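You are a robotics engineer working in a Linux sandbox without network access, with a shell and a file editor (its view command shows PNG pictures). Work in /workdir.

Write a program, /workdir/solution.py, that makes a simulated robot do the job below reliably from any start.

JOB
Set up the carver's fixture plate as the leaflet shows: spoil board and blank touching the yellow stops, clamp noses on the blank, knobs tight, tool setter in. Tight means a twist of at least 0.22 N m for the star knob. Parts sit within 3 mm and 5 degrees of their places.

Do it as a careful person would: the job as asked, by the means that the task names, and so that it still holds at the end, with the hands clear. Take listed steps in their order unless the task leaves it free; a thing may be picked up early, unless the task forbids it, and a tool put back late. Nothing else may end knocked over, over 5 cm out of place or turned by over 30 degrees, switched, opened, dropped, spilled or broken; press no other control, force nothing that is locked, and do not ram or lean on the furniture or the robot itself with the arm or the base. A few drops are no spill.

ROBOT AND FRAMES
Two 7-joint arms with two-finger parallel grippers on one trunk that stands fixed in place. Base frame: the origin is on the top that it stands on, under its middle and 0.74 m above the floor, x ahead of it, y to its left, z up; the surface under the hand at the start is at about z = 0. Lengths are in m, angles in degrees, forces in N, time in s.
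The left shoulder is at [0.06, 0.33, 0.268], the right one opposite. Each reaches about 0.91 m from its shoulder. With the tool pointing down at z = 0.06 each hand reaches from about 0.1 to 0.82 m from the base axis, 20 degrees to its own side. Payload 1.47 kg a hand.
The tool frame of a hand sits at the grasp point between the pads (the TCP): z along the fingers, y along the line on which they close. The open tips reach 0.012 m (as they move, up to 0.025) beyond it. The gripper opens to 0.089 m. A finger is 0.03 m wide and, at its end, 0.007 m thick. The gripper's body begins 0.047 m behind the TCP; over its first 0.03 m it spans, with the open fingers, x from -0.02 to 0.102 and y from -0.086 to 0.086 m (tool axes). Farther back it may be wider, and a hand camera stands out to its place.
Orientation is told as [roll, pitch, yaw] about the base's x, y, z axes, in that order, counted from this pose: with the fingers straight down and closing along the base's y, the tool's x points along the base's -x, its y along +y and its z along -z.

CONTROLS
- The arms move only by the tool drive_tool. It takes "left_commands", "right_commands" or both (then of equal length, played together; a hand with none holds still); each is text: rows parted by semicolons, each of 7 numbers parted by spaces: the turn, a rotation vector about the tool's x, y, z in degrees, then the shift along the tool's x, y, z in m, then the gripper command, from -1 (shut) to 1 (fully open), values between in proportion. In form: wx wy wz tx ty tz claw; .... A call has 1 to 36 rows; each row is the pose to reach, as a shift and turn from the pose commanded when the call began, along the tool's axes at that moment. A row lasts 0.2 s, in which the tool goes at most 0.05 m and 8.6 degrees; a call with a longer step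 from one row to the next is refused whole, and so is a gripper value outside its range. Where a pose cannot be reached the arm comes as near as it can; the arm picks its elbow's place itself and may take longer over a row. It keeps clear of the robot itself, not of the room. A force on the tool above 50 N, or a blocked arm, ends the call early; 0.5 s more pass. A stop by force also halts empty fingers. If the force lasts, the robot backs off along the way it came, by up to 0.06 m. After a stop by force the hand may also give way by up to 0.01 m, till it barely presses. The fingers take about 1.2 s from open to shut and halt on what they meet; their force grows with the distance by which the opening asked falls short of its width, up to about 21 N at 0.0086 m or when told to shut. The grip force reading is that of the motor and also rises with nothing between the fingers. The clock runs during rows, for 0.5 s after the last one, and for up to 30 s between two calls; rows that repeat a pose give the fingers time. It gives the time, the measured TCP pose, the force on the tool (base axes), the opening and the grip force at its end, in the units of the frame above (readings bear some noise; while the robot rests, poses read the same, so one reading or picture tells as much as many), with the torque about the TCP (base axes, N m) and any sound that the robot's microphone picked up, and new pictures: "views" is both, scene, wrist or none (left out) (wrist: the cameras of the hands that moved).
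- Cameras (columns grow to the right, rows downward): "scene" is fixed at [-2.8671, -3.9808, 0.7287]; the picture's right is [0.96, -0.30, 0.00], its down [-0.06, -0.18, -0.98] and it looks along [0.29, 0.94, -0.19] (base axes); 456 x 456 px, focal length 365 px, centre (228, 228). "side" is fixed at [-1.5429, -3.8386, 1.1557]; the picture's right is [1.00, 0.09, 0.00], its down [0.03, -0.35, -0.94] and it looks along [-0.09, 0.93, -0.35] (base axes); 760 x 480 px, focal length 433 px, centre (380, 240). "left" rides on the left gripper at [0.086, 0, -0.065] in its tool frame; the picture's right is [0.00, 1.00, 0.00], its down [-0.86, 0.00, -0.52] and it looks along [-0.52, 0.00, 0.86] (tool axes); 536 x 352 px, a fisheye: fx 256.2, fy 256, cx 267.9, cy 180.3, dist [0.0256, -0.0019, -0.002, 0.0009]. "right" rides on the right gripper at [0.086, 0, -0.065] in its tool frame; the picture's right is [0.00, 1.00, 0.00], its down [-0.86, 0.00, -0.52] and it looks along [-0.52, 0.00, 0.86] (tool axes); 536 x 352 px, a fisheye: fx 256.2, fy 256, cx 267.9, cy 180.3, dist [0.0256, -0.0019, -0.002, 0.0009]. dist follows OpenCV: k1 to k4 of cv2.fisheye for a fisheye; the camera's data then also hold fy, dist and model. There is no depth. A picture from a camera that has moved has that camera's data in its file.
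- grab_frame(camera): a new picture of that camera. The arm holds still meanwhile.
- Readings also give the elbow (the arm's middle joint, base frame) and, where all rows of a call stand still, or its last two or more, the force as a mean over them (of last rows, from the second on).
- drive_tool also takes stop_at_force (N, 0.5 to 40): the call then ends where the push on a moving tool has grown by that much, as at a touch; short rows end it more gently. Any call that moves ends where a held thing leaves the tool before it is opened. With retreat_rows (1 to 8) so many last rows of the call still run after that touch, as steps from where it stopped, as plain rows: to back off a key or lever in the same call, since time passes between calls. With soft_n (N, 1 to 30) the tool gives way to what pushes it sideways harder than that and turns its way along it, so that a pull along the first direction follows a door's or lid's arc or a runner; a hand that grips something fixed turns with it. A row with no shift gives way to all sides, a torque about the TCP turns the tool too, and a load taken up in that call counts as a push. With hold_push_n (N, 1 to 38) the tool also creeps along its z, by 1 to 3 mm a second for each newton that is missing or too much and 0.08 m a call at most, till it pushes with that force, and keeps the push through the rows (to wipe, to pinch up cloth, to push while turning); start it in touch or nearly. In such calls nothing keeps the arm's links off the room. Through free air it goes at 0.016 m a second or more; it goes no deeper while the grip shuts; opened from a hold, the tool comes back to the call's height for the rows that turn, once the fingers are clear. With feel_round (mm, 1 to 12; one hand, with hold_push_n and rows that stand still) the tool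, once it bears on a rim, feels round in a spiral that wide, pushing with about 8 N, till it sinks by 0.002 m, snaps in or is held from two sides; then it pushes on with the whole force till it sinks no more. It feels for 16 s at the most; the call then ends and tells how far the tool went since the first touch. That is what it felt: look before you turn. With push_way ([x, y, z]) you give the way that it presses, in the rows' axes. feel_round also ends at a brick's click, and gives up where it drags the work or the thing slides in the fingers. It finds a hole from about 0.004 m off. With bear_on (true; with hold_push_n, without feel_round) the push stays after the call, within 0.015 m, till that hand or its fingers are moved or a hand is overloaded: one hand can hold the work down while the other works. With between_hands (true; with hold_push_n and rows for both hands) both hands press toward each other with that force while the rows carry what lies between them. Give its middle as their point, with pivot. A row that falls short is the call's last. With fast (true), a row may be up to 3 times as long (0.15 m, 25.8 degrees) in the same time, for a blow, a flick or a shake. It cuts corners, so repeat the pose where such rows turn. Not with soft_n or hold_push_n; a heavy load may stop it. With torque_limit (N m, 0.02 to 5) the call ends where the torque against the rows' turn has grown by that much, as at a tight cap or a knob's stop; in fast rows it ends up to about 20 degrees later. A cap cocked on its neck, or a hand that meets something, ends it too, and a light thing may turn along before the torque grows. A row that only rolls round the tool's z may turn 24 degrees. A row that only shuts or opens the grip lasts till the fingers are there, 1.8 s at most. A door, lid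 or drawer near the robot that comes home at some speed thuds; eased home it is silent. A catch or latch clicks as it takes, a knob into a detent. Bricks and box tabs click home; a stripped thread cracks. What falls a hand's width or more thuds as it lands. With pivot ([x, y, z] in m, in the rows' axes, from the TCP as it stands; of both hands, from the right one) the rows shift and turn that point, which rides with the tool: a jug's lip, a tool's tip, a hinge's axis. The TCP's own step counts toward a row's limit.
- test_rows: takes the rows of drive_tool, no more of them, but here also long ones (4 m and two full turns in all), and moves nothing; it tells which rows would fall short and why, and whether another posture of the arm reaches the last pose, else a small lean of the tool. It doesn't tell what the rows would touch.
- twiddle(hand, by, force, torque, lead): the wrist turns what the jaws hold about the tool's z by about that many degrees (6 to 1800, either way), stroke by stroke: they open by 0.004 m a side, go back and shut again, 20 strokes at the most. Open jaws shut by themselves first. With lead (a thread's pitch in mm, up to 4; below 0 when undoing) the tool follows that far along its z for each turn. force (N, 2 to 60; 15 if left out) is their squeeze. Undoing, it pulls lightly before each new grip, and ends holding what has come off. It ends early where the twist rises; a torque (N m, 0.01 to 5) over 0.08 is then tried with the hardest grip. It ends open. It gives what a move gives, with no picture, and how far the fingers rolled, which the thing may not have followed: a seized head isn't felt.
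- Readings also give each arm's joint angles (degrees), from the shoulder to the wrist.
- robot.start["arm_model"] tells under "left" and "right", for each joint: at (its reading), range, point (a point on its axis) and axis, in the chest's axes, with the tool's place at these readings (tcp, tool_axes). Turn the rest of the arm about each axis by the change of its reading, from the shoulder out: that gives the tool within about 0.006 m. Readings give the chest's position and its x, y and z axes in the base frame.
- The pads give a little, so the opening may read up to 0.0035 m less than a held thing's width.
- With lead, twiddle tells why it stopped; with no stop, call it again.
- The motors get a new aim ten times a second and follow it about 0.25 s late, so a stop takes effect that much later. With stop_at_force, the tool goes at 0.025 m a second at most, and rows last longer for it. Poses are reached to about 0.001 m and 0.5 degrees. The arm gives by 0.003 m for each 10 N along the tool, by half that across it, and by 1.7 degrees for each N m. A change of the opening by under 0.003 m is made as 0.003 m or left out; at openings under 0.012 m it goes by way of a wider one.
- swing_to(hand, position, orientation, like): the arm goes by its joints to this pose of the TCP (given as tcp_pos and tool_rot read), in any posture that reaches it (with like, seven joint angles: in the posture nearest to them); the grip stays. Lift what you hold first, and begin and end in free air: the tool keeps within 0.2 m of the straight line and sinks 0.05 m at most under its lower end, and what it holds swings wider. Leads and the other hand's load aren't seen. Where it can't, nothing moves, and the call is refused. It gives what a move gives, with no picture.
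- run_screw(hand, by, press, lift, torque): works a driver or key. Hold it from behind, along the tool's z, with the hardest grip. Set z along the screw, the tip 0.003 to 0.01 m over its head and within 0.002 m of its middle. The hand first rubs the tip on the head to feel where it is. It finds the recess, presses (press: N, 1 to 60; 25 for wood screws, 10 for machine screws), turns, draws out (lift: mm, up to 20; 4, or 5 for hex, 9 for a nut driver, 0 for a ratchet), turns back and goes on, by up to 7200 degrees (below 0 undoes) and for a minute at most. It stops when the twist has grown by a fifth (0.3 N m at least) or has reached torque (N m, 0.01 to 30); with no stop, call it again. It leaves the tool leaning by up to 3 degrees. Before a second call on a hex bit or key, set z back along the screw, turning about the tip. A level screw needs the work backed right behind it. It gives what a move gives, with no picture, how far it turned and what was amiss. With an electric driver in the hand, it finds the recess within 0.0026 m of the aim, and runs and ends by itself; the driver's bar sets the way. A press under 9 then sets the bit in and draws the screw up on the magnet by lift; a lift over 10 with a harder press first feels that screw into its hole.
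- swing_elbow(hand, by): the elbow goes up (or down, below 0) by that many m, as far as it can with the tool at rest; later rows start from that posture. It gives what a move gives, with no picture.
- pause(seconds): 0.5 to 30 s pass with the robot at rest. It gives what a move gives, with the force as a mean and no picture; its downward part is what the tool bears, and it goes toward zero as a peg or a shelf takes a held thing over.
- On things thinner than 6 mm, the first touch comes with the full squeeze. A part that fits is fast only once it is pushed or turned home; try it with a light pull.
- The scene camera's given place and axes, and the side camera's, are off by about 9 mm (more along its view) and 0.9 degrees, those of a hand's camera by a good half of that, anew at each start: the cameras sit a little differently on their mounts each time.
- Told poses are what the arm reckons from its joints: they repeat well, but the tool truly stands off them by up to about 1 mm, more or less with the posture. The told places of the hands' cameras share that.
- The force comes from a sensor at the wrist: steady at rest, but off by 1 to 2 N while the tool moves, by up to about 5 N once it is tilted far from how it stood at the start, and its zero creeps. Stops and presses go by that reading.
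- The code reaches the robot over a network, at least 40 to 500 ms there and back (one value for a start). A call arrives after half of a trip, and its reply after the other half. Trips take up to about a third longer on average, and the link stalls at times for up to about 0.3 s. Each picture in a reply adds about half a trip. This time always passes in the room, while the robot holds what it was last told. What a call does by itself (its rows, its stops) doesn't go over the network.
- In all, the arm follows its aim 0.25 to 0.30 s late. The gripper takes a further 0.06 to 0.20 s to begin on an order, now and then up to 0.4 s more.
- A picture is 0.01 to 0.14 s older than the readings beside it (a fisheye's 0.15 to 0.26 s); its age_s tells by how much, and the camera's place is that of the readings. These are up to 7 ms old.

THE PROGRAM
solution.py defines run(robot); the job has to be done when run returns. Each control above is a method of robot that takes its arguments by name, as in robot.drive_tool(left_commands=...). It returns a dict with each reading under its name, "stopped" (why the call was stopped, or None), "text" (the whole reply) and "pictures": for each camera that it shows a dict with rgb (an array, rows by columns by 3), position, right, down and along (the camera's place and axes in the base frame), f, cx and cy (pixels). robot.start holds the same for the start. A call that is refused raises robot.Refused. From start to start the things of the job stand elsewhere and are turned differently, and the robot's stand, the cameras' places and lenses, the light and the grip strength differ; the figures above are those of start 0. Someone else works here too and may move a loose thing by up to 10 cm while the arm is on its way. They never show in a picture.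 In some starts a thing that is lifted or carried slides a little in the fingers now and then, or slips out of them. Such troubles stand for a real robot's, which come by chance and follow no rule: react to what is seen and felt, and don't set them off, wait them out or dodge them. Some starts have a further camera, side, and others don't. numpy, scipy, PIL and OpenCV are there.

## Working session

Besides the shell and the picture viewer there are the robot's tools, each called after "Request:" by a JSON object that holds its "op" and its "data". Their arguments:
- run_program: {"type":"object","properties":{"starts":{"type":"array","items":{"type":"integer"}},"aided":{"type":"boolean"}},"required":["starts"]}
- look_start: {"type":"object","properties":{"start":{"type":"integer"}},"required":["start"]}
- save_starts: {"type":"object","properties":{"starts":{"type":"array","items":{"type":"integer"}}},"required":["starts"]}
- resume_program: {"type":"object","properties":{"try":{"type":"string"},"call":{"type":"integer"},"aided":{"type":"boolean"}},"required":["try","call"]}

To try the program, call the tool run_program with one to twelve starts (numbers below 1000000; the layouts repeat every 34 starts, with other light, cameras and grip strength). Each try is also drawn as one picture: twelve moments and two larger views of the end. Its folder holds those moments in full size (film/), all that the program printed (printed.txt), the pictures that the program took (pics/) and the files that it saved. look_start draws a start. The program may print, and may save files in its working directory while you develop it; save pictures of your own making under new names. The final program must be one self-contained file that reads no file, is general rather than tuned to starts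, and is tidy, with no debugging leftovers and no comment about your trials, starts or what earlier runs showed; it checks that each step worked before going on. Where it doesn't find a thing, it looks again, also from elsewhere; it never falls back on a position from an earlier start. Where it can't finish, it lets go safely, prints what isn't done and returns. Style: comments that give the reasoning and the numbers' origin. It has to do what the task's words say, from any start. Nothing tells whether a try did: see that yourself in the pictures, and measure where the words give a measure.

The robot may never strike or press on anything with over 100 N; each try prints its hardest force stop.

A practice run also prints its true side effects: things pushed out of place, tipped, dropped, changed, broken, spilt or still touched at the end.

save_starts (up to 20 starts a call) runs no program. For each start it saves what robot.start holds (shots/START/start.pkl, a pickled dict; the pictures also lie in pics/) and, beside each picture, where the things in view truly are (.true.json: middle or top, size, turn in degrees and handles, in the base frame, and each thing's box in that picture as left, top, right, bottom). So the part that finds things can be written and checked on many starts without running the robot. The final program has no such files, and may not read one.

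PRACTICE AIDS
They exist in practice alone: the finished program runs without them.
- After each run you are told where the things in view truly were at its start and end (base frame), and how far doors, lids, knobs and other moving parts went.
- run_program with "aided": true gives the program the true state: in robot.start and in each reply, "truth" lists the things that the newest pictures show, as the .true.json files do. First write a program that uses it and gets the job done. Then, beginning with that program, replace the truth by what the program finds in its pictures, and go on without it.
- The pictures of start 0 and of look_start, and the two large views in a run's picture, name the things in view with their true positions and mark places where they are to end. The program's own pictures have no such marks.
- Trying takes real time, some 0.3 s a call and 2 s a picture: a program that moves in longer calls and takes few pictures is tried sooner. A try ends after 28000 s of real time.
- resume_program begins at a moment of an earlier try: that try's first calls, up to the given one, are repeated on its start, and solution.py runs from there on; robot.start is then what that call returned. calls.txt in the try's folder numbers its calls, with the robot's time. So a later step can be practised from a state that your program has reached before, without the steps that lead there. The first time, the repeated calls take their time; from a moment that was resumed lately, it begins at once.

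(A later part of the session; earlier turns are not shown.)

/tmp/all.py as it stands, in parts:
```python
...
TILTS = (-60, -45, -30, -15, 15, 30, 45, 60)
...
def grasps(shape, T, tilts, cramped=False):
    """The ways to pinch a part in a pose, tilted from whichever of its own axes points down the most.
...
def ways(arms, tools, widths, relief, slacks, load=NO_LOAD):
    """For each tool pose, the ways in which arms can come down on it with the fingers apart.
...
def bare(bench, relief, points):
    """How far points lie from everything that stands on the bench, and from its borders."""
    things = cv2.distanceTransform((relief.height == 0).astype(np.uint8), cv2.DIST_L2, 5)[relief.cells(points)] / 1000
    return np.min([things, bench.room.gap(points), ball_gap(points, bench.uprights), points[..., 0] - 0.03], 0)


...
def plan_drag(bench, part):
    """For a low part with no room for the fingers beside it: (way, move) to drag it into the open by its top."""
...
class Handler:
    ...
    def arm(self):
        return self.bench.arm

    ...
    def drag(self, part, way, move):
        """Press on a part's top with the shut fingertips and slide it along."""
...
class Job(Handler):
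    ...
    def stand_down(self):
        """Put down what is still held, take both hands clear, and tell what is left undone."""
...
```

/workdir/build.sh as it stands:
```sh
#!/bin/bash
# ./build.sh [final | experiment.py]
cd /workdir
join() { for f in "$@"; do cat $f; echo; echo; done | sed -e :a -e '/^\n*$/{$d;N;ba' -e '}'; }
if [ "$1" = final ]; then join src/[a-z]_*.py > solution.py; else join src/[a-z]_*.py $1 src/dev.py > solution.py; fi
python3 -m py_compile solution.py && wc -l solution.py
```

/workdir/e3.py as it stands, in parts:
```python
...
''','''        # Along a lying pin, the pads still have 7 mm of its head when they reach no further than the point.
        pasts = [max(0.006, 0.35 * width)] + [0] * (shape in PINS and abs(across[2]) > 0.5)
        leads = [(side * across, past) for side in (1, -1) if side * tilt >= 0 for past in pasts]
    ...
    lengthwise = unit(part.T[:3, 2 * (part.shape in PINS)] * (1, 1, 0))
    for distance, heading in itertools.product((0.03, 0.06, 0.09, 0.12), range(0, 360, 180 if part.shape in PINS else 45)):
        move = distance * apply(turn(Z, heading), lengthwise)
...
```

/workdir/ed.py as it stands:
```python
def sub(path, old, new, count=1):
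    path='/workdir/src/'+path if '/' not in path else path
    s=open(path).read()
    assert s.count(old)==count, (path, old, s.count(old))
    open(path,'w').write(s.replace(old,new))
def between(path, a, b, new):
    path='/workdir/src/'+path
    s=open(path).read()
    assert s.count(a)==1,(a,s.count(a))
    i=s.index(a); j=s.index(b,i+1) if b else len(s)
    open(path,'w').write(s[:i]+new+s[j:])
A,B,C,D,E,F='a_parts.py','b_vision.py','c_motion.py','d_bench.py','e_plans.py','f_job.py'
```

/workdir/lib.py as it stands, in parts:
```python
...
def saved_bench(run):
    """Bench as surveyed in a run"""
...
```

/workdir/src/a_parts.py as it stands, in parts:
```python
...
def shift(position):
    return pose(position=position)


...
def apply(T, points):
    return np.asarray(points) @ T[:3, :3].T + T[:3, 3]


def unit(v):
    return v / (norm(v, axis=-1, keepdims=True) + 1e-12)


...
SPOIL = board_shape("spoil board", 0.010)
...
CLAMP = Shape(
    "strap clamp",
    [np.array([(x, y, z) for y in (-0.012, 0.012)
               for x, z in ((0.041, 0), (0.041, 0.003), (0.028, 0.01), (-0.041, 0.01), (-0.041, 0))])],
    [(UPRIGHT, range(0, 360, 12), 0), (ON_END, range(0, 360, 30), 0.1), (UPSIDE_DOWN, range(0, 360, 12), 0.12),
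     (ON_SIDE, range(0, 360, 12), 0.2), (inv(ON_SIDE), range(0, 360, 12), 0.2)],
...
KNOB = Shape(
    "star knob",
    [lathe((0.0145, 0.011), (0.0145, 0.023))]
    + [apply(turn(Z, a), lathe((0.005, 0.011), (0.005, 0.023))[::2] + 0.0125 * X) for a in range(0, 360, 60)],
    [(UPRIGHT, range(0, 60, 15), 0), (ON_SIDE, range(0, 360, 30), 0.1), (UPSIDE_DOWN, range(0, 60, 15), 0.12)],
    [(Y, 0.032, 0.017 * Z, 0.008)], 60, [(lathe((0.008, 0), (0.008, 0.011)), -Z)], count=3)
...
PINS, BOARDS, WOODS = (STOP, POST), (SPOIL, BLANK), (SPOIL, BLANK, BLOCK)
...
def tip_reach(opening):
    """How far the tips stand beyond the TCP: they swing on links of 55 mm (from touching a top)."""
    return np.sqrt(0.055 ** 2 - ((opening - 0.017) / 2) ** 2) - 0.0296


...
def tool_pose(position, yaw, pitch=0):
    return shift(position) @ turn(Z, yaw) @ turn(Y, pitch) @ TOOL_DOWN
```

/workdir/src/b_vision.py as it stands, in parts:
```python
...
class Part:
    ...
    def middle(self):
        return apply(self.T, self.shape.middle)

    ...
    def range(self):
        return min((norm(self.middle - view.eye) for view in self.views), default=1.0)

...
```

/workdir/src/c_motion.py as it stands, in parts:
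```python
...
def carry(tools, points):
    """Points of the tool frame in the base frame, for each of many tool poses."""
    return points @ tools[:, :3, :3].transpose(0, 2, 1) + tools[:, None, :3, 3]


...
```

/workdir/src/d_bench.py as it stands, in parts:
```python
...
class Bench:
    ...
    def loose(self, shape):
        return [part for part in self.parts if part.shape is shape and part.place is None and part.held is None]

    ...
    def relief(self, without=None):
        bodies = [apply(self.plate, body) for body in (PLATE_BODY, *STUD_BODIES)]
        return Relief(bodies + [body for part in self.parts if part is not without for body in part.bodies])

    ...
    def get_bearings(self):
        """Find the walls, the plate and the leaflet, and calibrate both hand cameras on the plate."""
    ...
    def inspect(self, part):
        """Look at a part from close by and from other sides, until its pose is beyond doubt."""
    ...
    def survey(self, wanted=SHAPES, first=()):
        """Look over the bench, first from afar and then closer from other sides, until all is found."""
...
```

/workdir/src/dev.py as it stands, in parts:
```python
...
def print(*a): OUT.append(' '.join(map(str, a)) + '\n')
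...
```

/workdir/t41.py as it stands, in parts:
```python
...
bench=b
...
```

```bash
cd /workdir && python3 - <<'E'
from ed import *
sub(E,'[0] * (shape in PINS and abs(across[2]) > 0.5)','[0] * bool(shape in PINS and across[2])')
E
export OMP_NUM_THREADS=1 && (python3 t10.py $(seq 0 16) > /tmp/a.txt 2>&1 & python3 t10.py $(seq 17 33) > /tmp/b.txt 2>&1; wait; cat /tmp/a.txt /tmp/b.txt)
```

```text
0 stoL stoL15 stoL> stoR30> stoR boaR15 blaR posL posL posR30> posR claR claR claR30 knoR knoR knoR30> knoR setR15 11s
1 stoR stoR stoR15> stoR60> stoR boaR blaR posL posL30 posL claR claR30 claR knoR knoR knoR30> knoR setR 9s
2 stoL stoL blaL>(2.5) stoL60>(2.3) stoR boaL blaL posL posR15 posR claR claR claR knoR knoR knoR15> knoR setR15 10s
3 stoL30 stoL stoR posR> boaR blaR posL posR posR claR claR claR30 knoR knoR knoL setL 4s
4 stoL stoL stoL boaR blaR posL posL posL claR claR claR knoL knoR knoR30> knoR setR15 4s
5 stoL15 stoL stoL boaL blaL posL posL15 posL claL claL claL knoL knoL knoL setL 3s
6 stoL30 stoL stoL boaL blaL posL posL15 posL claR claR claR knoR knoR knoR setR 3s
7 stoL30 stoL stoL boaR15 blaR posL posL posL claR claR30 claR15 knoR knoR knoL setL15 4s
8 stoL30 stoL stoL boaR blaL posL posR posL30> posL claR claR claL60> claL knoL knoR knoR30> knoR setR 6s
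9 stoL stoR stoL boaR blaL posL posR posL30> posL claL(2.8) claL claL knoR knoR knoR15> knoR setR 6s
10 stoL stoL stoL30> stoL boaR15 blaR posR posR posL claR claR claR> claR knoR knoR knoR15> knoR setR30 9s
11 stoL30 stoL stoL30 boaL30(3.3) blaL posL posL15 posL claL claR claR knoR knoR knoR15> knoR setR 6s
12 stoL stoL stoL boaL30> boaL blaL posR posR posL30> posL30> posR claL15 claL claL knoL knoL knoR30> knoR setR 9s
13 stoL stoR stoL boaR30 blaR posL15 posL posL claL claR claR45>(2.0) claL knoR knoR knoR setR 5s
14 stoL stoL stoL boaR45(2.1) blaR posL posL posR30> posR claL claR claL knoR knoL knoL setR 3s
15 stoL stoL stoL30 boaL blaL posR15 posR posL claL45(2.0) claL claL knoL knoR knoR setR 3s
16 stoL stoL stoL boaR blaR posR posR posR30>(2.1) posR claR claR claR knoL knoR knoR setR30 4s
17 stoL15 stoL stoL boaR blaR posL30 posL posL claL claR claR15 knoR knoR knoR setR 4s
18 stoR stoR15 stoR15> stoR boaR blaR posL posL posL30> posL claR30 claR claR knoR knoR knoR30> knoR setL 8s
19 stoL15 stoL stoL boaL blaL posL posL posL30> posL claL claL setL 4s
20 stoL stoL stoL boaR blaR posR15 posR30 posR claR claR claR knoR knoR knoR30> knoR setR 5s
21 stoL stoL stoR30> stoR boaR blaL posR15 posR posL claL claR15 claR knoR knoL knoL setR 5s
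22 stoR stoR stoL boaR blaR posL posL posL claL claL claR knoL knoR knoR setR 2s
23 stoR stoR stoR15 posR19> boaL15 blaL posL posL posL claL claL30 claR15 knoL knoR knoR15> knoR setR 6s
24 stoL stoR stoR boaR60(3.0) blaL posL posL posL30> posL claR claR claR knoR knoR knoL setL 4s
25 stoR stoR15 stoR boaR blaL posL posL posL> posL30> posL claL claL claL knoL knoL knoR setR 6s
26 stoR stoL stoL30> stoL posL19> boaL blaL posL posL15 posL30> posL30> posL claR claR claR knoL knoR knoR setR 11s
27 stoL stoR stoR30>(2.7) stoR> stoR60> stoR boaR30> boaR blaR posR posR posL claL claR claL knoR knoL knoR setR 11s
28 stoL15 stoR stoL posR19> boaR blaR posR15 posR posR claR claR claR30>(2.3) claR knoR knoR knoR 6s
29 stoL stoL stoL boaR blaR posL posL posL claR claR claR knoR knoL knoL30> knoL setL 4s
30 stoL stoL stoL boaR blaR posR posR posL30> posL claR claR claR knoR knoR knoR setR 3s
31 stoL30 stoL stoL boaL15 blaL posL posL15 posL> posL60> posL claL30 claL claL45>(2.0) claL knoL knoL knoL setL 9s
32 stoL stoL stoL boaL15 blaL posL posL15> posL30> posL15 posL30> posL> posL30> posL claL claL claL knoL knoL knoL30> knoL setL 16s
33 stoL stoL stoL> stoL30> stoR boaL15 blaL posL posL posR claR claR claR knoL knoL knoL setL 5s
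```

```bash
cd /workdir && cat > x_drag.py <<'E'
def run(robot):
    job = Job(robot); b = job.bench
    b.get_bearings(); b.survey()
    todo = [p for p in b.parts if p.shape in PINS and p.lean > 60][:1] + b.loose(CLAMP)[:1] + b.loose(SPOIL) + b.loose(KNOB)[:1]
    for p in todo:
        try:
            b.inspect(p)
            plan = plan_drag(b, p)
            print(p.shape.name, 'at', p.middle.round(4), p.T[:3, :3].round(2).tolist(), 'plan', plan and (plan[0].arm.side, plan[1].round(3)))
            if plan:
                job.drag(p, *plan); b.inspect(p)
                print('   now', p.middle.round(4), p.T[:3, :3].round(2).tolist(), p in b.parts)
        except Trouble as e: print(e)
    job.fitted = []; job.stand_down()
E
./build.sh x_drag.py
```

```text
2230 solution.py
```

Request:
{"op": "run_program", "data": {"starts": [2,27], "aided": true}}

```text
start 2: the program ran to its end; ended at 189 s after 78 calls; force stops 0; side effects: none; picture: runs/018_start2/film.png
truly, at the start (base frame, m): yellow stop middle [0.306, 0.445, 0.018], turned -7.0 degrees; red heel post middle [0.428, 0.669, 0.021], turned 43.0 degrees; blue strap clamp middle [0.397, -0.202, 0.005], turned -23.0 degrees; yellow stop middle [0.451, 0.188, 0.018], turned 10.0 degrees; red heel post middle [0.186, 0.298, 0.021], turned 8.0 degrees; blue strap clamp middle [0.433, -0.036, 0.005], turned -11.0 degrees; yellow stop middle [0.295, 0.356, 0.008], turned 57.0 degrees; red heel post middle [0.465, 0.104, 0.021], turned 45.0 degrees; blue strap clamp middle [0.226, -0.16, 0.005], turned -116.0 degrees; spoil board middle [0.155, 0.507, 0.005], turned -144.0 degrees; thick carving blank middle [0.359, 0.463, 0.009], turned -91.0 degrees; green tool setter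 middle [0.076, 0.072, 0.016], turned -144.0 degrees; star knob middle [0.229, 0.021, 0.012], turned -157.0 degrees; star knob middle [0.16, 0.179, 0.012], turned 73.0 degrees; star knob middle [0.379, -0.286, 0.012], turned -156.0 degrees; leaflet middle [0.624, 0.091, 0.133], turned -88.0 degrees
truly, at the end (base frame, m): yellow stop middle [0.306, 0.445, 0.018], turned -7.0 degrees; red heel post middle [0.428, 0.669, 0.021], turned 43.0 degrees; blue strap clamp middle [0.397, -0.202, 0.005], turned -23.0 degrees; yellow stop middle [0.451, 0.188, 0.018], turned 10.0 degrees; red heel post middle [0.186, 0.298, 0.021], turned 8.0 degrees; blue strap clamp middle [0.433, -0.036, 0.005], turned -11.0 degrees; yellow stop middle [0.295, 0.356, 0.008], turned 57.0 degrees; red heel post middle [0.465, 0.104, 0.021], turned 45.0 degrees; blue strap clamp middle [0.248, -0.171, 0.005], turned -116.0 degrees; spoil board middle [0.172, 0.521, 0.005], turned -144.0 degrees; thick carving blank middle [0.359, 0.463, 0.009], turned -91.0 degrees; green tool setter middle [0.076, 0.072, 0.016], turned -144.0 degrees; star knob middle [0.202, 0.032, 0.012], turned -157.0 degrees; star knob middle [0.16, 0.179, 0.012], turned 73.0 degrees; star knob middle [0.379, -0.286, 0.012], turned -156.0 degrees
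yellow stop at [0.2945 0.3554 0.008 ] [[-0.0, 0.55, -0.84], [0.0, 0.84, 0.55], [1.0, -0.0, -0.0]] plan None
strap clamp at [ 0.225  -0.159   0.0051] [[0.9, 0.44, -0.0], [-0.44, 0.9, 0.0], [0.0, 0.0, 1.0]] plan ('left', array([ 0.027, -0.013,  0.   ]))
   now [ 0.2472 -0.1707  0.0051] [[0.9, 0.44, -0.0], [-0.44, 0.9, 0.0], [0.0, 0.0, 1.0]] True
spoil board at [0.1553 0.5066 0.0053] [[0.81, -0.59, 0.0], [0.59, 0.81, 0.0], [-0.0, -0.0, 1.0]] plan ('left', array([0.024, 0.018, 0.   ]))
   now [0.1706 0.52   0.005 ] [[0.81, -0.59, 0.0], [0.59, 0.81, -0.0], [-0.0, 0.0, 1.0]] True
star knob at [0.2275 0.0212 0.0115] [[0.91, -0.4, -0.0], [0.4, 0.91, -0.0], [0.0, 0.0, 1.0]] plan ('right', array([-0.028,  0.011,  0.   ]))
   now [0.2018 0.0329 0.0115] [[0.92, -0.4, -0.0], [0.4, 0.92, -0.0], [0.0, 0.0, 1.0]] True
The fixture is set up.
calls 79 cpu 13

start 27: the program ran to its end; ended at 173 s after 72 calls; force stops 0; side effects: none; picture: runs/018_start27/film.png
truly, at the start (base frame, m): yellow stop middle [0.343, 0.163, 0.008], turned -4.0 degrees; red heel post middle [0.43, 0.103, 0.021], turned -66.0 degrees; blue strap clamp middle [0.311, -0.254, 0.005], turned 163.0 degrees; yellow stop middle [0.586, 0.298, 0.018], turned 131.0 degrees; red heel post middle [0.201, 0.201, 0.021], turned -61.0 degrees; blue strap clamp middle [0.444, -0.395, 0.005], turned 80.0 degrees; yellow stop middle [0.206, 0.261, 0.018], turned 170.0 degrees; red heel post middle [0.529, 0.342, 0.021], turned -45.0 degrees; blue strap clamp middle [0.227, -0.229, 0.005], turned 45.0 degrees; spoil board middle [0.067, 0.197, 0.005], turned 2.0 degrees; thick carving blank middle [0.29, 0.299, 0.009], turned -90.0 degrees; green tool setter middle [0.373, -0.341, 0.016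], turned 3.0 degrees; star knob middle [0.232, -0.499, 0.012], turned -51.0 degrees; star knob middle [0.211, -0.357, 0.012], turned -38.0 degrees; star knob middle [0.287, -0.402, 0.012], turned -108.0 degrees; leaflet middle [0.566, -0.056, 0.133], turned -88.0 degrees
truly, at the end (base frame, m): yellow stop middle [0.343, 0.163, 0.008], turned -4.0 degrees; red heel post middle [0.43, 0.103, 0.021], turned -66.0 degrees; blue strap clamp middle [0.311, -0.254, 0.005], turned 163.0 degrees; yellow stop middle [0.586, 0.298, 0.018], turned 131.0 degrees; red heel post middle [0.201, 0.201, 0.021], turned -61.0 degrees; blue strap clamp middle [0.444, -0.395, 0.005], turned 80.0 degrees; yellow stop middle [0.206, 0.261, 0.018], turned 170.0 degrees; red heel post middle [0.529, 0.342, 0.021], turned -45.0 degrees; blue strap clamp middle [0.209, -0.212, 0.005], turned 45.0 degrees; spoil board middle [0.067, 0.197, 0.005], turned 2.0 degrees; thick carving blank middle [0.29, 0.299, 0.009], turned -90.0 degrees; green tool setter middle [0.373, -0.341, 0.016], turned 3.0 degrees; star knob middle [0.261, -0.495, 0.012], turned -50.0 degrees; star knob middle [0.211, -0.357, 0.012], turned -38.0 degrees; star knob middle [0.287, -0.402, 0.012], turned -108.0 degrees
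yellow stop at [0.3418 0.163  0.008 ] [[-0.0, 1.0, 0.07], [0.0, -0.07, 1.0], [1.0, 0.0, -0.0]] plan None
strap clamp at [ 0.2278 -0.2291  0.0051] [[-0.71, -0.71, 0.0], [0.71, -0.71, 0.0], [0.0, 0.0, 1.0]] plan ('left', array([-0.021,  0.021,  0.   ]))
   now [ 0.2075 -0.2102  0.005 ] [[-0.71, -0.71, -0.0], [0.71, -0.71, 0.0], [-0.0, -0.0, 1.0]] True
Looking from elsewhere: the left arm finds no free way.
spoil board at [0.0669 0.1968 0.0051] [[1.0, -0.04, -0.0], [0.04, 1.0, 0.0], [0.0, -0.0, 1.0]] plan None
star knob at [ 0.2333 -0.4987  0.0115] [[0.99, -0.16, 0.0], [0.16, 0.99, -0.0], [-0.0, 0.0, 1.0]] plan ('right', array([0.03 , 0.005, 0.   ]))
   now [ 0.2622 -0.4944  0.0116] [[0.99, -0.17, 0.0], [0.17, 0.99, -0.0], [-0.0, 0.0, 1.0]] True
The fixture is set up.
calls 73 cpu 12
```

```bash
cd /workdir && export OMP_NUM_THREADS=1; cat > t49.py <<'E'
from lib import *
b=bench=saved_bench('018_start2');part=[p for p in b.parts if p.shape in PINS and p.lean > 60][0]
others = bench.relief(without=part)
body = apply(part.T, part.shape.skin)
top = body[body[:, 2] > body[:, 2].max() - 0.001].mean(0);print(top)
tools = [tool_pose(top + tip_reach(0) * Z, yaw) for yaw in range(0, 360, 15)]
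options = sorted(itertools.chain(*ways(bench.arms, tools, [0] * len(tools), others, [0])), key=lambda way: way.cost)
print([(w.arm.side,round(w.cost,2)) for w in options])
lengthwise = unit(part.T[:3, 2 * (part.shape in PINS)] * (1, 1, 0))
for distance in (.03,.06,.09):
    move=distance*lengthwise;path = [shift(share * move) for share in np.linspace(0, 1, 7)]
    print(bare(bench, others, carry(np.array(path), body)).min(1))
    after = list(grasps(part.shape, path[-1] @ part.T, (0,)))
    print(len(after),[len(x) for x in ways(bench.arms, [grasp.tool for grasp in after], [grasp.width for grasp in after], others, [0.008])])
    for way in options[:6]:print([len(x) for x in ways([way.arm], [T @ way.tool for T in path], [0] * len(path), others, [0])])
E
python3 t49.py
```

```text
[0.2904 0.3582 0.0158]
[('left', np.float64(2.9)), ('left', np.float64(3.1)), ('left', np.float64(3.1)), ('left', np.float64(3.43)), ('left', np.float64(3.45)), ('left', np.float64(4.87))]
[0.    0.001 0.004 0.007 0.009 0.012 0.015]
4 [0, 1, 0, 0]
[1, 1, 1, 1, 1, 1, 1]
[1, 1, 1, 1, 1, 1, 1]
[1, 1, 1, 1, 1, 1, 1]
[1, 1, 1, 1, 1, 1, 1]
[1, 1, 1, 1, 1, 1, 1]
[1, 1, 1, 0, 0, 0, 0]
[0.     0.004  0.009  0.015  0.02   0.0256 0.032 ]
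4 [0, 0, 0, 0]
[1, 1, 1, 1, 0, 0, 0]
[1, 1, 1, 1, 0, 0, 0]
[1, 1, 1, 1, 0, 0, 0]
[1, 1, 1, 1, 0, 0, 0]
[1, 1, 1, 1, 0, 0, 0]
[1, 1, 0, 0, 0, 0, 0]
[0.    0.007 0.015 0.023 0.032 0.04  0.048]
4 [0, 0, 0, 0]
[1, 1, 1, 0, 0, 0, 0]
[1, 1, 1, 0, 0, 0, 0]
[1, 1, 1, 0, 0, 0, 0]
[1, 1, 1, 0, 0, 0, 0]
[1, 1, 1, 0, 0, 0, 0]
[1, 0, 0, 0, 0, 0, 0]
```

```bash
cd /workdir && python3 - <<'E'
from ed import *
sub(E,'after = list(grasps(part.shape, path[-1] @ part.T, (0,)))','after = list(grasps(part.shape, path[-1] @ part.T, (0, *TILTS)))')
sub(E,'itertools.product((0.03, 0.06, 0.09, 0.12), range(0, 360, 180','itertools.product((0.03, 0.06, 0.09, 0.12, 0.015), range(0, 360, 180')
E
sed -i 's/ + b.loose(CLAMP)\[:1\] + b.loose(SPOIL) + b.loose(KNOB)\[:1\]//' x_drag.py; ./build.sh x_drag.py
```

```text
2230 solution.py
```

Request:
{"op": "run_program", "data": {"starts": [2,24], "aided": true}}

```text
start 2: the program ran to its end; ended at 123 s after 49 calls; force stops 0; side effects: none; picture: runs/019_start2/film.png
truly, at the start (base frame, m): yellow stop middle [0.306, 0.445, 0.018], turned -7.0 degrees; red heel post middle [0.428, 0.669, 0.021], turned 43.0 degrees; blue strap clamp middle [0.397, -0.202, 0.005], turned -23.0 degrees; yellow stop middle [0.451, 0.188, 0.018], turned 10.0 degrees; red heel post middle [0.186, 0.298, 0.021], turned 8.0 degrees; blue strap clamp middle [0.433, -0.036, 0.005], turned -11.0 degrees; yellow stop middle [0.295, 0.356, 0.008], turned 57.0 degrees; red heel post middle [0.465, 0.104, 0.021], turned 45.0 degrees; blue strap clamp middle [0.226, -0.16, 0.005], turned -116.0 degrees; spoil board middle [0.155, 0.507, 0.005], turned -144.0 degrees; thick carving blank middle [0.359, 0.463, 0.009], turned -91.0 degrees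; green tool setter middle [0.076, 0.072, 0.016], turned -144.0 degrees; star knob middle [0.229, 0.021, 0.012], turned -157.0 degrees; star knob middle [0.16, 0.179, 0.012], turned 73.0 degrees; star knob middle [0.379, -0.286, 0.012], turned -156.0 degrees; leaflet middle [0.624, 0.091, 0.133], turned -88.0 degrees
truly, at the end (base frame, m): yellow stop middle [0.306, 0.445, 0.018], turned -7.0 degrees; red heel post middle [0.428, 0.669, 0.021], turned 43.0 degrees; blue strap clamp middle [0.397, -0.202, 0.005], turned -23.0 degrees; yellow stop middle [0.451, 0.188, 0.018], turned 10.0 degrees; red heel post middle [0.186, 0.298, 0.021], turned 8.0 degrees; blue strap clamp middle [0.433, -0.036, 0.005], turned -11.0 degrees; yellow stop middle [0.282, 0.367, 0.008], turned 57.0 degrees; red heel post middle [0.465, 0.104, 0.021], turned 45.0 degrees; blue strap clamp middle [0.226, -0.16, 0.005], turned -116.0 degrees; spoil board middle [0.155, 0.507, 0.005], turned -144.0 degrees; thick carving blank middle [0.359, 0.463, 0.009], turned -91.0 degrees; green tool setter middle [0.076, 0.072, 0.016], turned -144.0 degrees; star knob middle [0.229, 0.021, 0.012], turned -157.0 degrees; star knob middle [0.16, 0.179, 0.012], turned 73.0 degrees; star knob middle [0.379, -0.286, 0.012], turned -156.0 degrees
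yellow stop at [0.2946 0.3553 0.008 ] [[-0.0, 0.55, -0.84], [-0.0, 0.84, 0.55], [1.0, 0.0, -0.0]] plan ('left', array([-0.025,  0.016,  0.   ]))
   now [0.2812 0.3664 0.008 ] [[-0.0, 0.56, -0.83], [-0.0, 0.83, 0.56], [1.0, 0.0, -0.0]] True
The fixture is set up.
calls 50 cpu 8

start 24: the program ran to its end; ended at 113 s after 50 calls; force stops 0; side effects: none; picture: runs/019_start24/film.png
truly, at the start (base frame, m): yellow stop middle [0.551, 0.327, 0.018], turned 32.0 degrees; red heel post middle [0.369, 0.277, 0.021], turned 113.0 degrees; blue strap clamp middle [0.296, -0.172, 0.005], turned 177.0 degrees; yellow stop middle [0.48, 0.157, 0.018], turned 17.0 degrees; red heel post middle [0.445, 0.529, 0.021], turned 87.0 degrees; blue strap clamp middle [0.479, -0.043, 0.005], turned 154.0 degrees; yellow stop middle [0.261, 0.334, 0.018], turned 91.0 degrees; red heel post middle [0.479, 0.22, 0.011], turned 88.0 degrees; blue strap clamp middle [0.321, -0.376, 0.005], turned 115.0 degrees; spoil board middle [0.176, 0.35, 0.005], turned -83.0 degrees; thick carving blank middle [0.338, 0.4, 0.009], turned -99.0 degrees; green tool setter middle [0.343, -0.254, 0.016], turned 19.0 degrees; star knob middle [0.458, -0.166, 0.012], turned -88.0 degrees; star knob middle [0.561, -0.208, 0.012], turned -145.0 degrees; star knob middle [0.283, -0.288, 0.012], turned -153.0 degrees; leaflet middle [0.622, 0.068, 0.133], turned -90.0 degrees
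truly, at the end (base frame, m): yellow stop middle [0.551, 0.327, 0.018], turned 32.0 degrees; red heel post middle [0.369, 0.277, 0.021], turned 113.0 degrees; blue strap clamp middle [0.296, -0.172, 0.005], turned 177.0 degrees; yellow stop middle [0.48, 0.157, 0.018], turned 17.0 degrees; red heel post middle [0.445, 0.529, 0.021], turned 87.0 degrees; blue strap clamp middle [0.479, -0.043, 0.005], turned 154.0 degrees; yellow stop middle [0.261, 0.334, 0.018], turned 91.0 degrees; red heel post middle [0.491, 0.22, 0.011], turned 88.0 degrees; blue strap clamp middle [0.321, -0.376, 0.005], turned 115.0 degrees; spoil board middle [0.176, 0.35, 0.005], turned -83.0 degrees; thick carving blank middle [0.338, 0.4, 0.009], turned -99.0 degrees; green tool setter middle [0.343, -0.254, 0.016], turned 19.0 degrees; star knob middle [0.458, -0.166, 0.012], turned -88.0 degrees; star knob middle [0.561, -0.208, 0.012], turned -145.0 degrees; star knob middle [0.283, -0.288, 0.012], turned -153.0 degrees
red heel post at [0.4788 0.2198 0.011 ] [[-0.0, -0.05, 1.0], [0.0, -1.0, -0.05], [1.0, -0.0, 0.0]] plan ('left', array([ 0.015, -0.001,  0.   ]))
   now [0.4905 0.2195 0.011 ] [[0.0, -0.05, 1.0], [0.0, -1.0, -0.05], [1.0, 0.0, -0.0]] True
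The fixture is set up.
calls 51 cpu 8
```

```bash
cd /workdir && ./build.sh
```

```text
2214 solution.py
```

Request:
{"op": "run_program", "data": {"starts": [2,27,10,11,12,14,15,17,18,19,20,21], "aided": true}}

```text
start 2: the program ran to its end; ended at 1690 s after 516 calls; force stops 0; side effects: none; picture: runs/020_start2/film.png
truly, at the start (base frame, m): yellow stop middle [0.306, 0.445, 0.018], turned -7.0 degrees; red heel post middle [0.428, 0.669, 0.021], turned 43.0 degrees; blue strap clamp middle [0.397, -0.202, 0.005], turned -23.0 degrees; yellow stop middle [0.451, 0.188, 0.018], turned 10.0 degrees; red heel post middle [0.186, 0.298, 0.021], turned 8.0 degrees; blue strap clamp middle [0.433, -0.036, 0.005], turned -11.0 degrees; yellow stop middle [0.295, 0.356, 0.008], turned 57.0 degrees; red heel post middle [0.465, 0.104, 0.021], turned 45.0 degrees; blue strap clamp middle [0.226, -0.16, 0.005], turned -116.0 degrees; spoil board middle [0.155, 0.507, 0.005], turned -144.0 degrees; thick carving blank middle [0.359, 0.463, 0.009], turned -91.0 degrees; green tool setter middle [0.076, 0.072, 0.016], turned -144.0 degrees; star knob middle [0.229, 0.021, 0.012], turned -157.0 degrees; star knob middle [0.16, 0.179, 0.012], turned 73.0 degrees; star knob middle [0.379, -0.286, 0.012], turned -156.0 degrees; leaflet middle [0.624, 0.091, 0.133], turned -88.0 degrees
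truly, at the end (base frame, m): yellow stop middle [0.333, 0.296, 0.023], turned -57.0 degrees; red heel post middle [0.421, 0.198, 0.026], turned -110.0 degrees; blue strap clamp middle [0.273, 0.15, 0.051], turned -90.0 degrees; yellow stop middle [0.37, 0.248, 0.023], turned 34.0 degrees; red heel post middle [0.245, 0.246, 0.026], turned 8.0 degrees; blue strap clamp middle [0.274, 0.246, 0.051], turned -90.0 degrees; yellow stop middle [0.37, 0.148, 0.023], turned -101.0 degrees; red heel post middle [0.245, 0.15, 0.026], turned 12.0 degrees; blue strap clamp middle [0.393, 0.198, 0.051], turned 90.0 degrees; spoil board middle [0.334, 0.198, 0.023], turned -90.0 degrees; thick carving blank middle [0.334, 0.198, 0.037], turned 90.0 degrees; green tool setter middle [0.403, 0.091, 0.026], turned -162.0 degrees; star knob middle [0.383, 0.198, 0.067], turned -42.0 degrees; star knob middle [0.283, 0.15, 0.067], turned -116.0 degrees; star knob middle [0.283, 0.246, 0.067], turned -12.0 degrees
tool setter: it did not come up with the hand.
The fixture is set up.
calls 517 cpu 93

start 27: the program ran to its end; ended at 1620 s after 501 calls; force stops 0; side effects: none; picture: runs/020_start27/film.png
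truly, at the start (base frame, m): yellow stop middle [0.343, 0.163, 0.008], turned -4.0 degrees; red heel post middle [0.43, 0.103, 0.021], turned -66.0 degrees; blue strap clamp middle [0.311, -0.254, 0.005], turned 163.0 degrees; yellow stop middle [0.586, 0.298, 0.018], turned 131.0 degrees; red heel post middle [0.201, 0.201, 0.021], turned -61.0 degrees; blue strap clamp middle [0.444, -0.395, 0.005], turned 80.0 degrees; yellow stop middle [0.206, 0.261, 0.018], turned 170.0 degrees; red heel post middle [0.529, 0.342, 0.021], turned -45.0 degrees; blue strap clamp middle [0.227, -0.229, 0.005], turned 45.0 degrees; spoil board middle [0.067, 0.197, 0.005], turned 2.0 degrees; thick carving blank middle [0.29, 0.299, 0.009], turned -90.0 degrees; green tool setter middle [0.373, -0.341, 0.016], turned 3.0 degrees; star knob middle [0.232, -0.499, 0.012], turned -51.0 degrees; star knob middle [0.211, -0.357, 0.012], turned -38.0 degrees; star knob middle [0.287, -0.402, 0.012], turned -108.0 degrees; leaflet middle [0.566, -0.056, 0.133], turned -88.0 degrees
truly, at the end (base frame, m): yellow stop middle [0.32, -0.052, 0.023], turned -124.0 degrees; red heel post middle [0.195, -0.05, 0.026], turned -35.0 degrees; blue strap clamp middle [0.224, 0.045, 0.051], turned -90.0 degrees; yellow stop middle [0.283, 0.097, 0.023], turned 146.0 degrees; red heel post middle [0.195, 0.046, 0.026], turned -102.0 degrees; blue strap clamp middle [0.224, -0.049, 0.051], turned -90.0 degrees; yellow stop middle [0.32, 0.048, 0.023], turned 124.0 degrees; red heel post middle [0.371, -0.002, 0.026], turned -77.0 degrees; blue strap clamp middle [0.342, -0.001, 0.051], turned 90.0 degrees; spoil board middle [0.284, -0.001, 0.023], turned 90.0 degrees; thick carving blank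 middle [0.284, -0.001, 0.037], turned -90.0 degrees; green tool setter middle [0.353, -0.11, 0.026], turned 90.0 degrees; star knob middle [0.333, -0.002, 0.067], turned -160.0 degrees; star knob middle [0.233, -0.05, 0.067], turned -58.0 degrees; star knob middle [0.233, 0.046, 0.067], turned -86.0 degrees
The fixture is set up.
calls 502 cpu 74

start 10: the program ran to its end; ended at 1612 s after 519 calls; force stops 0; side effects: none; picture: runs/020_start10/film.png
truly, at the start (base frame, m): yellow stop middle [0.584, 0.189, 0.018], turned -169.0 degrees; red heel post middle [0.545, 0.129, 0.021], turned -126.0 degrees; blue strap clamp middle [0.334, -0.345, 0.005], turned -70.0 degrees; yellow stop middle [0.086, -0.024, 0.018], turned 5.0 degrees; red heel post middle [0.47, -0.07, 0.021], turned 36.0 degrees; blue strap clamp middle [0.143, -0.104, 0.005], turned -120.0 degrees; yellow stop middle [0.536, 0.324, 0.018], turned -65.0 degrees; red heel post middle [0.143, 0.016, 0.021], turned -116.0 degrees; blue strap clamp middle [0.574, -0.417, 0.005], turned 65.0 degrees; spoil board middle [0.163, 0.19, 0.005], turned 80.0 degrees; thick carving blank middle [0.291, 0.187, 0.009], turned -87.0 degrees; green tool setter middle [0.175, -0.312, 0.016], turned 22.0 degrees; star knob middle [0.485, -0.433, 0.012], turned 88.0 degrees; star knob middle [0.231, -0.416, 0.012], turned -26.0 degrees; star knob middle [0.33, -0.482, 0.012], turned 145.0 degrees; leaflet middle [0.623, -0.14, 0.133], turned -88.0 degrees
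truly, at the end (base frame, m): yellow stop middle [0.37, -0.051, 0.024], turned 168.0 degrees; blue strap clamp middle [0.274, -0.053, 0.051], turned -90.0 degrees; yellow stop middle [0.37, -0.152, 0.023], turned -34.0 degrees; red heel post middle [0.245, -0.149, 0.026], turned 74.0 degrees; blue strap clamp middle [0.393, -0.102, 0.051], turned 90.0 degrees; yellow stop middle [0.333, -0.003, 0.023], turned -123.0 degrees; red heel post middle [0.246, -0.054, 0.026], turned -79.0 degrees; blue strap clamp middle [0.274, -0.15, 0.051], turned -90.0 degrees; spoil board middle [0.334, -0.103, 0.023], turned -90.0 degrees; thick carving blank middle [0.334, -0.103, 0.037], turned -91.0 degrees; green tool setter middle [0.403, -0.21, 0.026], turned 8.0 degrees; star knob middle [0.383, -0.102, 0.067], turned -113.0 degrees; star knob middle [0.283, -0.15, 0.067], turned 103.0 degrees; star knob middle [0.283, -0.054, 0.067], turned 64.0 degrees
strap clamp: the right arm finds no free way.
star knob: the fingers did not close on it.
The fixture is set up.
calls 520 cpu 90

start 11: the program ran to its end; ended at 1555 s after 515 calls; force stops 0; side effects: none; picture: runs/020_start11/film.png
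truly, at the start (base frame, m): yellow stop middle [0.097, 0.196, 0.018], turned 4.0 degrees; red heel post middle [0.49, 0.448, 0.021], turned -110.0 degrees; blue strap clamp middle [0.426, -0.042, 0.005], turned 180.0 degrees; yellow stop middle [0.475, 0.366, 0.018], turned -75.0 degrees; red heel post middle [0.396, 0.554, 0.021], turned 140.0 degrees; blue strap clamp middle [0.383, -0.258, 0.005], turned -26.0 degrees; yellow stop middle [0.111, 0.24, 0.018], turned -83.0 degrees; red heel post middle [0.444, 0.12, 0.021], turned 23.0 degrees; blue strap clamp middle [0.127, -0.06, 0.005], turned -73.0 degrees; spoil board middle [0.072, 0.476, 0.005], turned -18.0 degrees; thick carving blank middle [0.308, 0.435, 0.009], turned -93.0 degrees; green tool setter middle [0.315, -0.238, 0.016], turned 168.0 degrees; star knob middle [0.175, -0.186, 0.012], turned 24.0 degrees; star knob middle [0.252, -0.076, 0.012], turned -27.0 degrees; star knob middle [0.429, -0.142, 0.012], turned 48.0 degrees; drilled post block middle [0.403, 0.423, 0.01], turned -90.0 degrees
truly, at the end (base frame, m): yellow stop middle [0.32, 0.098, 0.023], turned 58.0 degrees; red heel post middle [0.195, 0.196, 0.026], turned -121.0 degrees; blue strap clamp middle [0.342, 0.148, 0.051], turned 89.0 degrees; yellow stop middle [0.283, 0.246, 0.023], turned -167.0 degrees; red heel post middle [0.371, 0.148, 0.026], turned 93.0 degrees; blue strap clamp middle [0.224, 0.196, 0.051], turned -90.0 degrees; yellow stop middle [0.32, 0.198, 0.024], turned -57.0 degrees; red heel post middle [0.195, 0.1, 0.026], turned 1.0 degrees; blue strap clamp middle [0.224, 0.1, 0.051], turned -90.0 degrees; spoil board middle [0.284, 0.147, 0.023], turned 90.0 degrees; thick carving blank middle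 [0.284, 0.147, 0.037], turned 90.0 degrees; green tool setter middle [0.353, 0.039, 0.026], turned 168.0 degrees; star knob middle [0.233, 0.1, 0.067], turned 134.0 degrees; star knob middle [0.333, 0.148, 0.067], turned 120.0 degrees; star knob middle [0.233, 0.196, 0.067], turned -162.0 degrees
[124] REFUSED swing_to it found no way there; nothing moved
spoil board: swing_to was refused: it found no way there; nothing moved.
spoil board: there is no room to set it down as it is held.
The fixture is set up.
calls 516 cpu 79

start 12: the simulator could not run this start; take another

start 14: the program ran to its end; ended at 1670 s after 563 calls; force stops 0; side effects: none; picture: runs/020_start14/film.png
truly, at the start (base frame, m): yellow stop middle [0.444, 0.397, 0.018], turned 16.0 degrees; red heel post middle [0.31, 0.394, 0.021], turned 93.0 degrees; blue strap clamp middle [0.39, -0.226, 0.005], turned -64.0 degrees; yellow stop middle [0.499, 0.115, 0.018], turned 66.0 degrees; red heel post middle [0.539, 0.301, 0.021], turned -21.0 degrees; blue strap clamp middle [0.478, -0.281, 0.005], turned 165.0 degrees; yellow stop middle [0.539, 0.253, 0.018], turned -32.0 degrees; red heel post middle [0.481, 0.052, 0.011], turned 89.0 degrees; blue strap clamp middle [0.244, -0.259, 0.005], turned -163.0 degrees; spoil board middle [0.181, 0.253, 0.005], turned -98.0 degrees; thick carving blank middle [0.357, 0.27, 0.009], turned -88.0 degrees; green tool setter middle [0.407, -0.453, 0.016], turned 178.0 degrees; star knob middle [0.271, -0.5, 0.012], turned -14.0 degrees; star knob middle [0.185, -0.132, 0.012], turned -61.0 degrees; star knob middle [0.491, -0.044, 0.012], turned -146.0 degrees; leaflet middle [0.633, -0.051, 0.133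], turned -90.0 degrees
truly, at the end (base frame, m): yellow stop middle [0.333, 0.097, 0.023], turned -15.0 degrees; red heel post middle [0.421, -0.002, 0.026], turned 49.0 degrees; blue strap clamp middle [0.393, -0.002, 0.051], turned 90.0 degrees; yellow stop middle [0.37, -0.052, 0.023], turned 11.0 degrees; blue strap clamp middle [0.274, -0.049, 0.051], turned -90.0 degrees; yellow stop middle [0.37, 0.048, 0.023], turned -107.0 degrees; red heel post middle [0.245, -0.05, 0.026], turned 136.0 degrees; blue strap clamp middle [0.274, 0.046, 0.051], turned -90.0 degrees; spoil board middle [0.334, -0.001, 0.023], turned 90.0 degrees; thick carving blank middle [0.334, -0.001, 0.037], turned 90.0 degrees; green tool setter middle [0.403, -0.109, 0.026], turned -129.0 degrees; star knob middle [0.283, -0.05, 0.067], turned -135.0 degrees; star knob middle [0.383, -0.002, 0.067], turned 18.0 degrees; star knob middle [0.283, 0.046, 0.067], turned -26.0 degrees
blank: it did not come up with the hand.
blank: it had to be dragged into the open.
[304] !!! heard thud
red heel post: the left arm was stopped on its way: stopped (left hand): the held thing left the tool; the commanded pose is now the measured one.
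strap clamp: the fingers did not close on it.
The fixture is set up.
calls 564 cpu 90

start 15: the program ran to its end; ended at 1417 s after 464 calls; force stops 0; side effects: none; picture: runs/020_start15/film.png
truly, at the start (base frame, m): yellow stop middle [0.489, 0.345, 0.018], turned -159.0 degrees; red heel post middle [0.184, 0.293, 0.021], turned -64.0 degrees; blue strap clamp middle [0.101, 0.078, 0.005], turned -134.0 degrees; yellow stop middle [0.466, 0.598, 0.018], turned -122.0 degrees; red heel post middle [0.476, 0.191, 0.021], turned 7.0 degrees; blue strap clamp middle [0.42, -0.233, 0.005], turned -68.0 degrees; yellow stop middle [0.142, 0.231, 0.018], turned -133.0 degrees; red heel post middle [0.572, 0.425, 0.021], turned 35.0 degrees; blue strap clamp middle [0.206, -0.138, 0.005], turned -67.0 degrees; spoil board middle [0.153, 0.529, 0.005], turned 129.0 degrees; thick carving blank middle [0.322, 0.521, 0.009], turned -87.0 degrees; green tool setter middle [0.339, -0.24, 0.016], turned 62.0 degrees; star knob middle [0.285, -0.032, 0.012], turned -23.0 degrees; star knob middle [0.392, -0.308, 0.012], turned -158.0 degrees; star knob middle [0.351, -0.118, 0.012], turned -52.0 degrees; leaflet middle [0.62, 0.103, 0.133], turned -93.0 degrees
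truly, at the end (base frame, m): yellow stop middle [0.37, 0.148, 0.023], turned 146.0 degrees; red heel post middle [0.245, 0.246, 0.026], turned -68.0 degrees; blue strap clamp middle [0.392, 0.198, 0.051], turned 90.0 degrees; yellow stop middle [0.333, 0.297, 0.023], turned 170.0 degrees; blue strap clamp middle [0.274, 0.15, 0.051], turned -91.0 degrees; yellow stop middle [0.37, 0.248, 0.024], turned -146.0 degrees; red heel post middle [0.421, 0.198, 0.026], turned -66.0 degrees; blue strap clamp middle [0.275, 0.246, 0.051], turned -90.0 degrees; spoil board middle [0.334, 0.199, 0.023], turned 90.0 degrees; thick carving blank middle [0.334, 0.199, 0.037], turned -91.0 degrees; green tool setter middle [0.403, 0.091, 0.026], turned 111.0 degrees; star knob middle [0.283, 0.15, 0.067], turned 119.0 degrees; star knob middle [0.383, 0.198, 0.067], turned 36.0 degrees; star knob middle [0.283, 0.246, 0.067], turned 48.0 degrees
The spoil board is not in its place.
[319] REFUSED swing_to it found no way there; nothing moved
The fixture is set up.
calls 465 cpu 78

start 17: the program ran to its end; ended at 1330 s after 461 calls; force stops 0; side effects: none; picture: runs/020_start17/film.png
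truly, at the start (base frame, m): yellow stop middle [0.595, 0.12, 0.018], turned -84.0 degrees; red heel post middle [0.073, 0.182, 0.021], turned -52.0 degrees; blue strap clamp middle [0.228, -0.293, 0.005], turned -104.0 degrees; yellow stop middle [0.193, -0.002, 0.018], turned 154.0 degrees; red heel post middle [0.487, -0.115, 0.021], turned 0.0 degrees; blue strap clamp middle [0.296, -0.561, 0.005], turned -144.0 degrees; yellow stop middle [0.484, 0.055, 0.018], turned -138.0 degrees; red heel post middle [0.432, 0.063, 0.021], turned 55.0 degrees; blue strap clamp middle [0.075, -0.478, 0.005], turned 14.0 degrees; spoil board middle [0.258, 0.173, 0.005], turned -89.0 degrees; thick carving blank middle [0.335, 0.182, 0.009], turned -93.0 degrees; green tool setter middle [0.194, -0.589, 0.016], turned 101.0 degrees; star knob middle [0.489, -0.01, 0.012], turned 171.0 degrees; star knob middle [0.16, -0.084, 0.012], turned -71.0 degrees; star knob middle [0.308, -0.311, 0.012], turned -63.0 degrees; leaflet middle [0.622, -0.132, 0.133], turned -90.0 degrees
truly, at the end (base frame, m): yellow stop middle [0.37, -0.052, 0.023], turned 107.0 degrees; red heel post middle [0.245, -0.054, 0.026], turned 179.0 degrees; blue strap clamp middle [0.392, -0.102, 0.051], turned 90.0 degrees; yellow stop middle [0.37, -0.152, 0.023], turned 124.0 degrees; red heel post middle [0.245, -0.15, 0.026], turned -39.0 degrees; blue strap clamp middle [0.273, -0.054, 0.051], turned -90.0 degrees; yellow stop middle [0.333, -0.003, 0.023], turned -81.0 degrees; blue strap clamp middle [0.274, -0.149, 0.051], turned -90.0 degrees; spoil board middle [0.334, -0.101, 0.023], turned -90.0 degrees; thick carving blank middle [0.334, -0.101, 0.037], turned -90.0 degrees; green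 tool setter middle [0.403, -0.21, 0.026], turned -55.0 degrees; star knob middle [0.283, -0.15, 0.067], turned -121.0 degrees; star knob middle [0.383, -0.102, 0.067], turned 75.0 degrees; star knob middle [0.283, -0.054, 0.067], turned 135.0 degrees
[419] !!! heard thud
tool setter: the right arm was stopped on its way: stopped (right hand): the held thing left the tool; the commanded pose is now the measured one.
[433] !!! heard thud
tool setter: the right arm was stopped on its way: stopped (right hand): the held thing left the tool; the commanded pose is now the measured one.
The fixture is set up.
calls 462 cpu 77

start 18: the program did not end by itself; ended at 125 s after 64 calls; force stops 0; side effects: none; picture: runs/020_start18/film.png
truly, at the start (base frame, m): yellow stop middle [0.399, 0.113, 0.018], turned -29.0 degrees; red heel post middle [0.354, 0.422, 0.021], turned -142.0 degrees; blue strap clamp middle [0.18, -0.454, 0.005], turned -48.0 degrees; yellow stop middle [0.189, 0.298, 0.018], turned 7.0 degrees; red heel post middle [0.539, 0.311, 0.011], turned 82.0 degrees; blue strap clamp middle [0.499, -0.433, 0.005], turned -108.0 degrees; yellow stop middle [0.095, -0.028, 0.018], turned -160.0 degrees; red heel post middle [0.451, -0.016, 0.021], turned -111.0 degrees; blue strap clamp middle [0.425, -0.158, 0.005], turned -149.0 degrees; spoil board middle [0.209, 0.23, 0.005], turned -104.0 degrees; thick carving blank middle [0.32, 0.255, 0.009], turned -90.0 degrees; green tool setter middle [0.195, -0.251, 0.016], turned 87.0 degrees; star knob middle [0.305, -0.344, 0.012], turned -90.0 degrees; star knob middle [0.092, -0.436, 0.012], turned 27.0 degrees; star knob middle [0.407, -0.317, 0.012], turned 144.0 degrees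; drilled post block middle [0.441, 0.25, 0.01], turned -99.0 degrees
truly, at the end (base frame, m): yellow stop middle [0.283, 0.047, 0.023], turned -123.0 degrees; red heel post middle [0.354, 0.422, 0.021], turned -142.0 degrees; blue strap clamp middle [0.18, -0.454, 0.005], turned -48.0 degrees; yellow stop middle [0.189, 0.298, 0.018], turned 7.0 degrees; red heel post middle [0.539, 0.311, 0.011], turned 82.0 degrees; blue strap clamp middle [0.499, -0.433, 0.005], turned -108.0 degrees; yellow stop middle [0.095, -0.028, 0.018], turned -160.0 degrees; red heel post middle [0.451, -0.016, 0.021], turned -111.0 degrees; blue strap clamp middle [0.425, -0.158, 0.005], turned -149.0 degrees; spoil board middle [0.209, 0.23, 0.005], turned -104.0 degrees; thick carving blank middle [0.32, 0.255, 0.009], turned -90.0 degrees; green tool setter middle [0.195, -0.251, 0.016], turned 87.0 degrees; star knob middle [0.305, -0.344, 0.012], turned -90.0 degrees; star knob middle [0.092, -0.436, 0.012], turned 27.0 degrees; star knob middle [0.407, -0.317, 0.012], turned 144.0 degrees; drilled post block middle [0.441, 0.25, 0.01], turned -99.0 degrees

start 19: the simulator could not run this start; take another

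start 20: the simulator could not run this start; take another

start 21: the program ran to its end; ended at 1573 s after 512 calls; force stops 0; side effects: none; picture: runs/020_start21/film.png
truly, at the start (base frame, m): yellow stop middle [0.292, 0.108, 0.018], turned -30.0 degrees; red heel post middle [0.111, 0.149, 0.021], turned -32.0 degrees; blue strap clamp middle [0.327, -0.279, 0.005], turned -102.0 degrees; yellow stop middle [0.498, 0.31, 0.018], turned 127.0 degrees; red heel post middle [0.477, -0.165, 0.021], turned -17.0 degrees; blue strap clamp middle [0.175, -0.192, 0.005], turned 173.0 degrees; yellow stop middle [0.49, 0.023, 0.008], turned 102.0 degrees; red heel post middle [0.486, 0.353, 0.021], turned -61.0 degrees; blue strap clamp middle [0.229, -0.489, 0.005], turned 114.0 degrees; spoil board middle [0.227, 0.142, 0.005], turned -131.0 degrees; thick carving blank middle [0.357, 0.168, 0.009], turned -87.0 degrees; green tool setter middle [0.442, -0.349, 0.016], turned -10.0 degrees; star knob middle [0.485, -0.253, 0.012], turned 77.0 degrees; star knob middle [0.475, -0.038, 0.012], turned 83.0 degrees; star knob middle [0.252, -0.348, 0.012], turned -82.0 degrees; drilled post block middle [0.453, 0.173, 0.01], turned -90.0 degrees
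truly, at the end (base frame, m): yellow stop middle [0.37, -0.052, 0.023], turned -34.0 degrees; red heel post middle [0.245, -0.054, 0.026], turned 34.0 degrees; blue strap clamp middle [0.274, -0.054, 0.051], turned -90.0 degrees; red heel post middle [0.245, -0.15, 0.026], turned -3.0 degrees; blue strap clamp middle [0.393, -0.102, 0.051], turned 90.0 degrees; yellow stop middle [0.37, -0.152, 0.023], turned -13.0 degrees; blue strap clamp middle [0.273, -0.15, 0.051], turned -90.0 degrees; spoil board middle [0.334, -0.101, 0.023], turned -90.0 degrees; thick carving blank middle [0.334, -0.101, 0.037], turned -90.0 degrees; green tool setter middle [0.403, -0.21, 0.026], turned -168.0 degrees; star knob middle [0.283, -0.15, 0.067], turned 177.0 degrees; star knob middle [0.283, -0.054, 0.067], turned -177.0 degrees; star knob middle [0.383, -0.102, 0.067], turned 77.0 degrees
yellow stop: there is no room to set it down as it is held.
The fixture is set up.
calls 513 cpu 88
```

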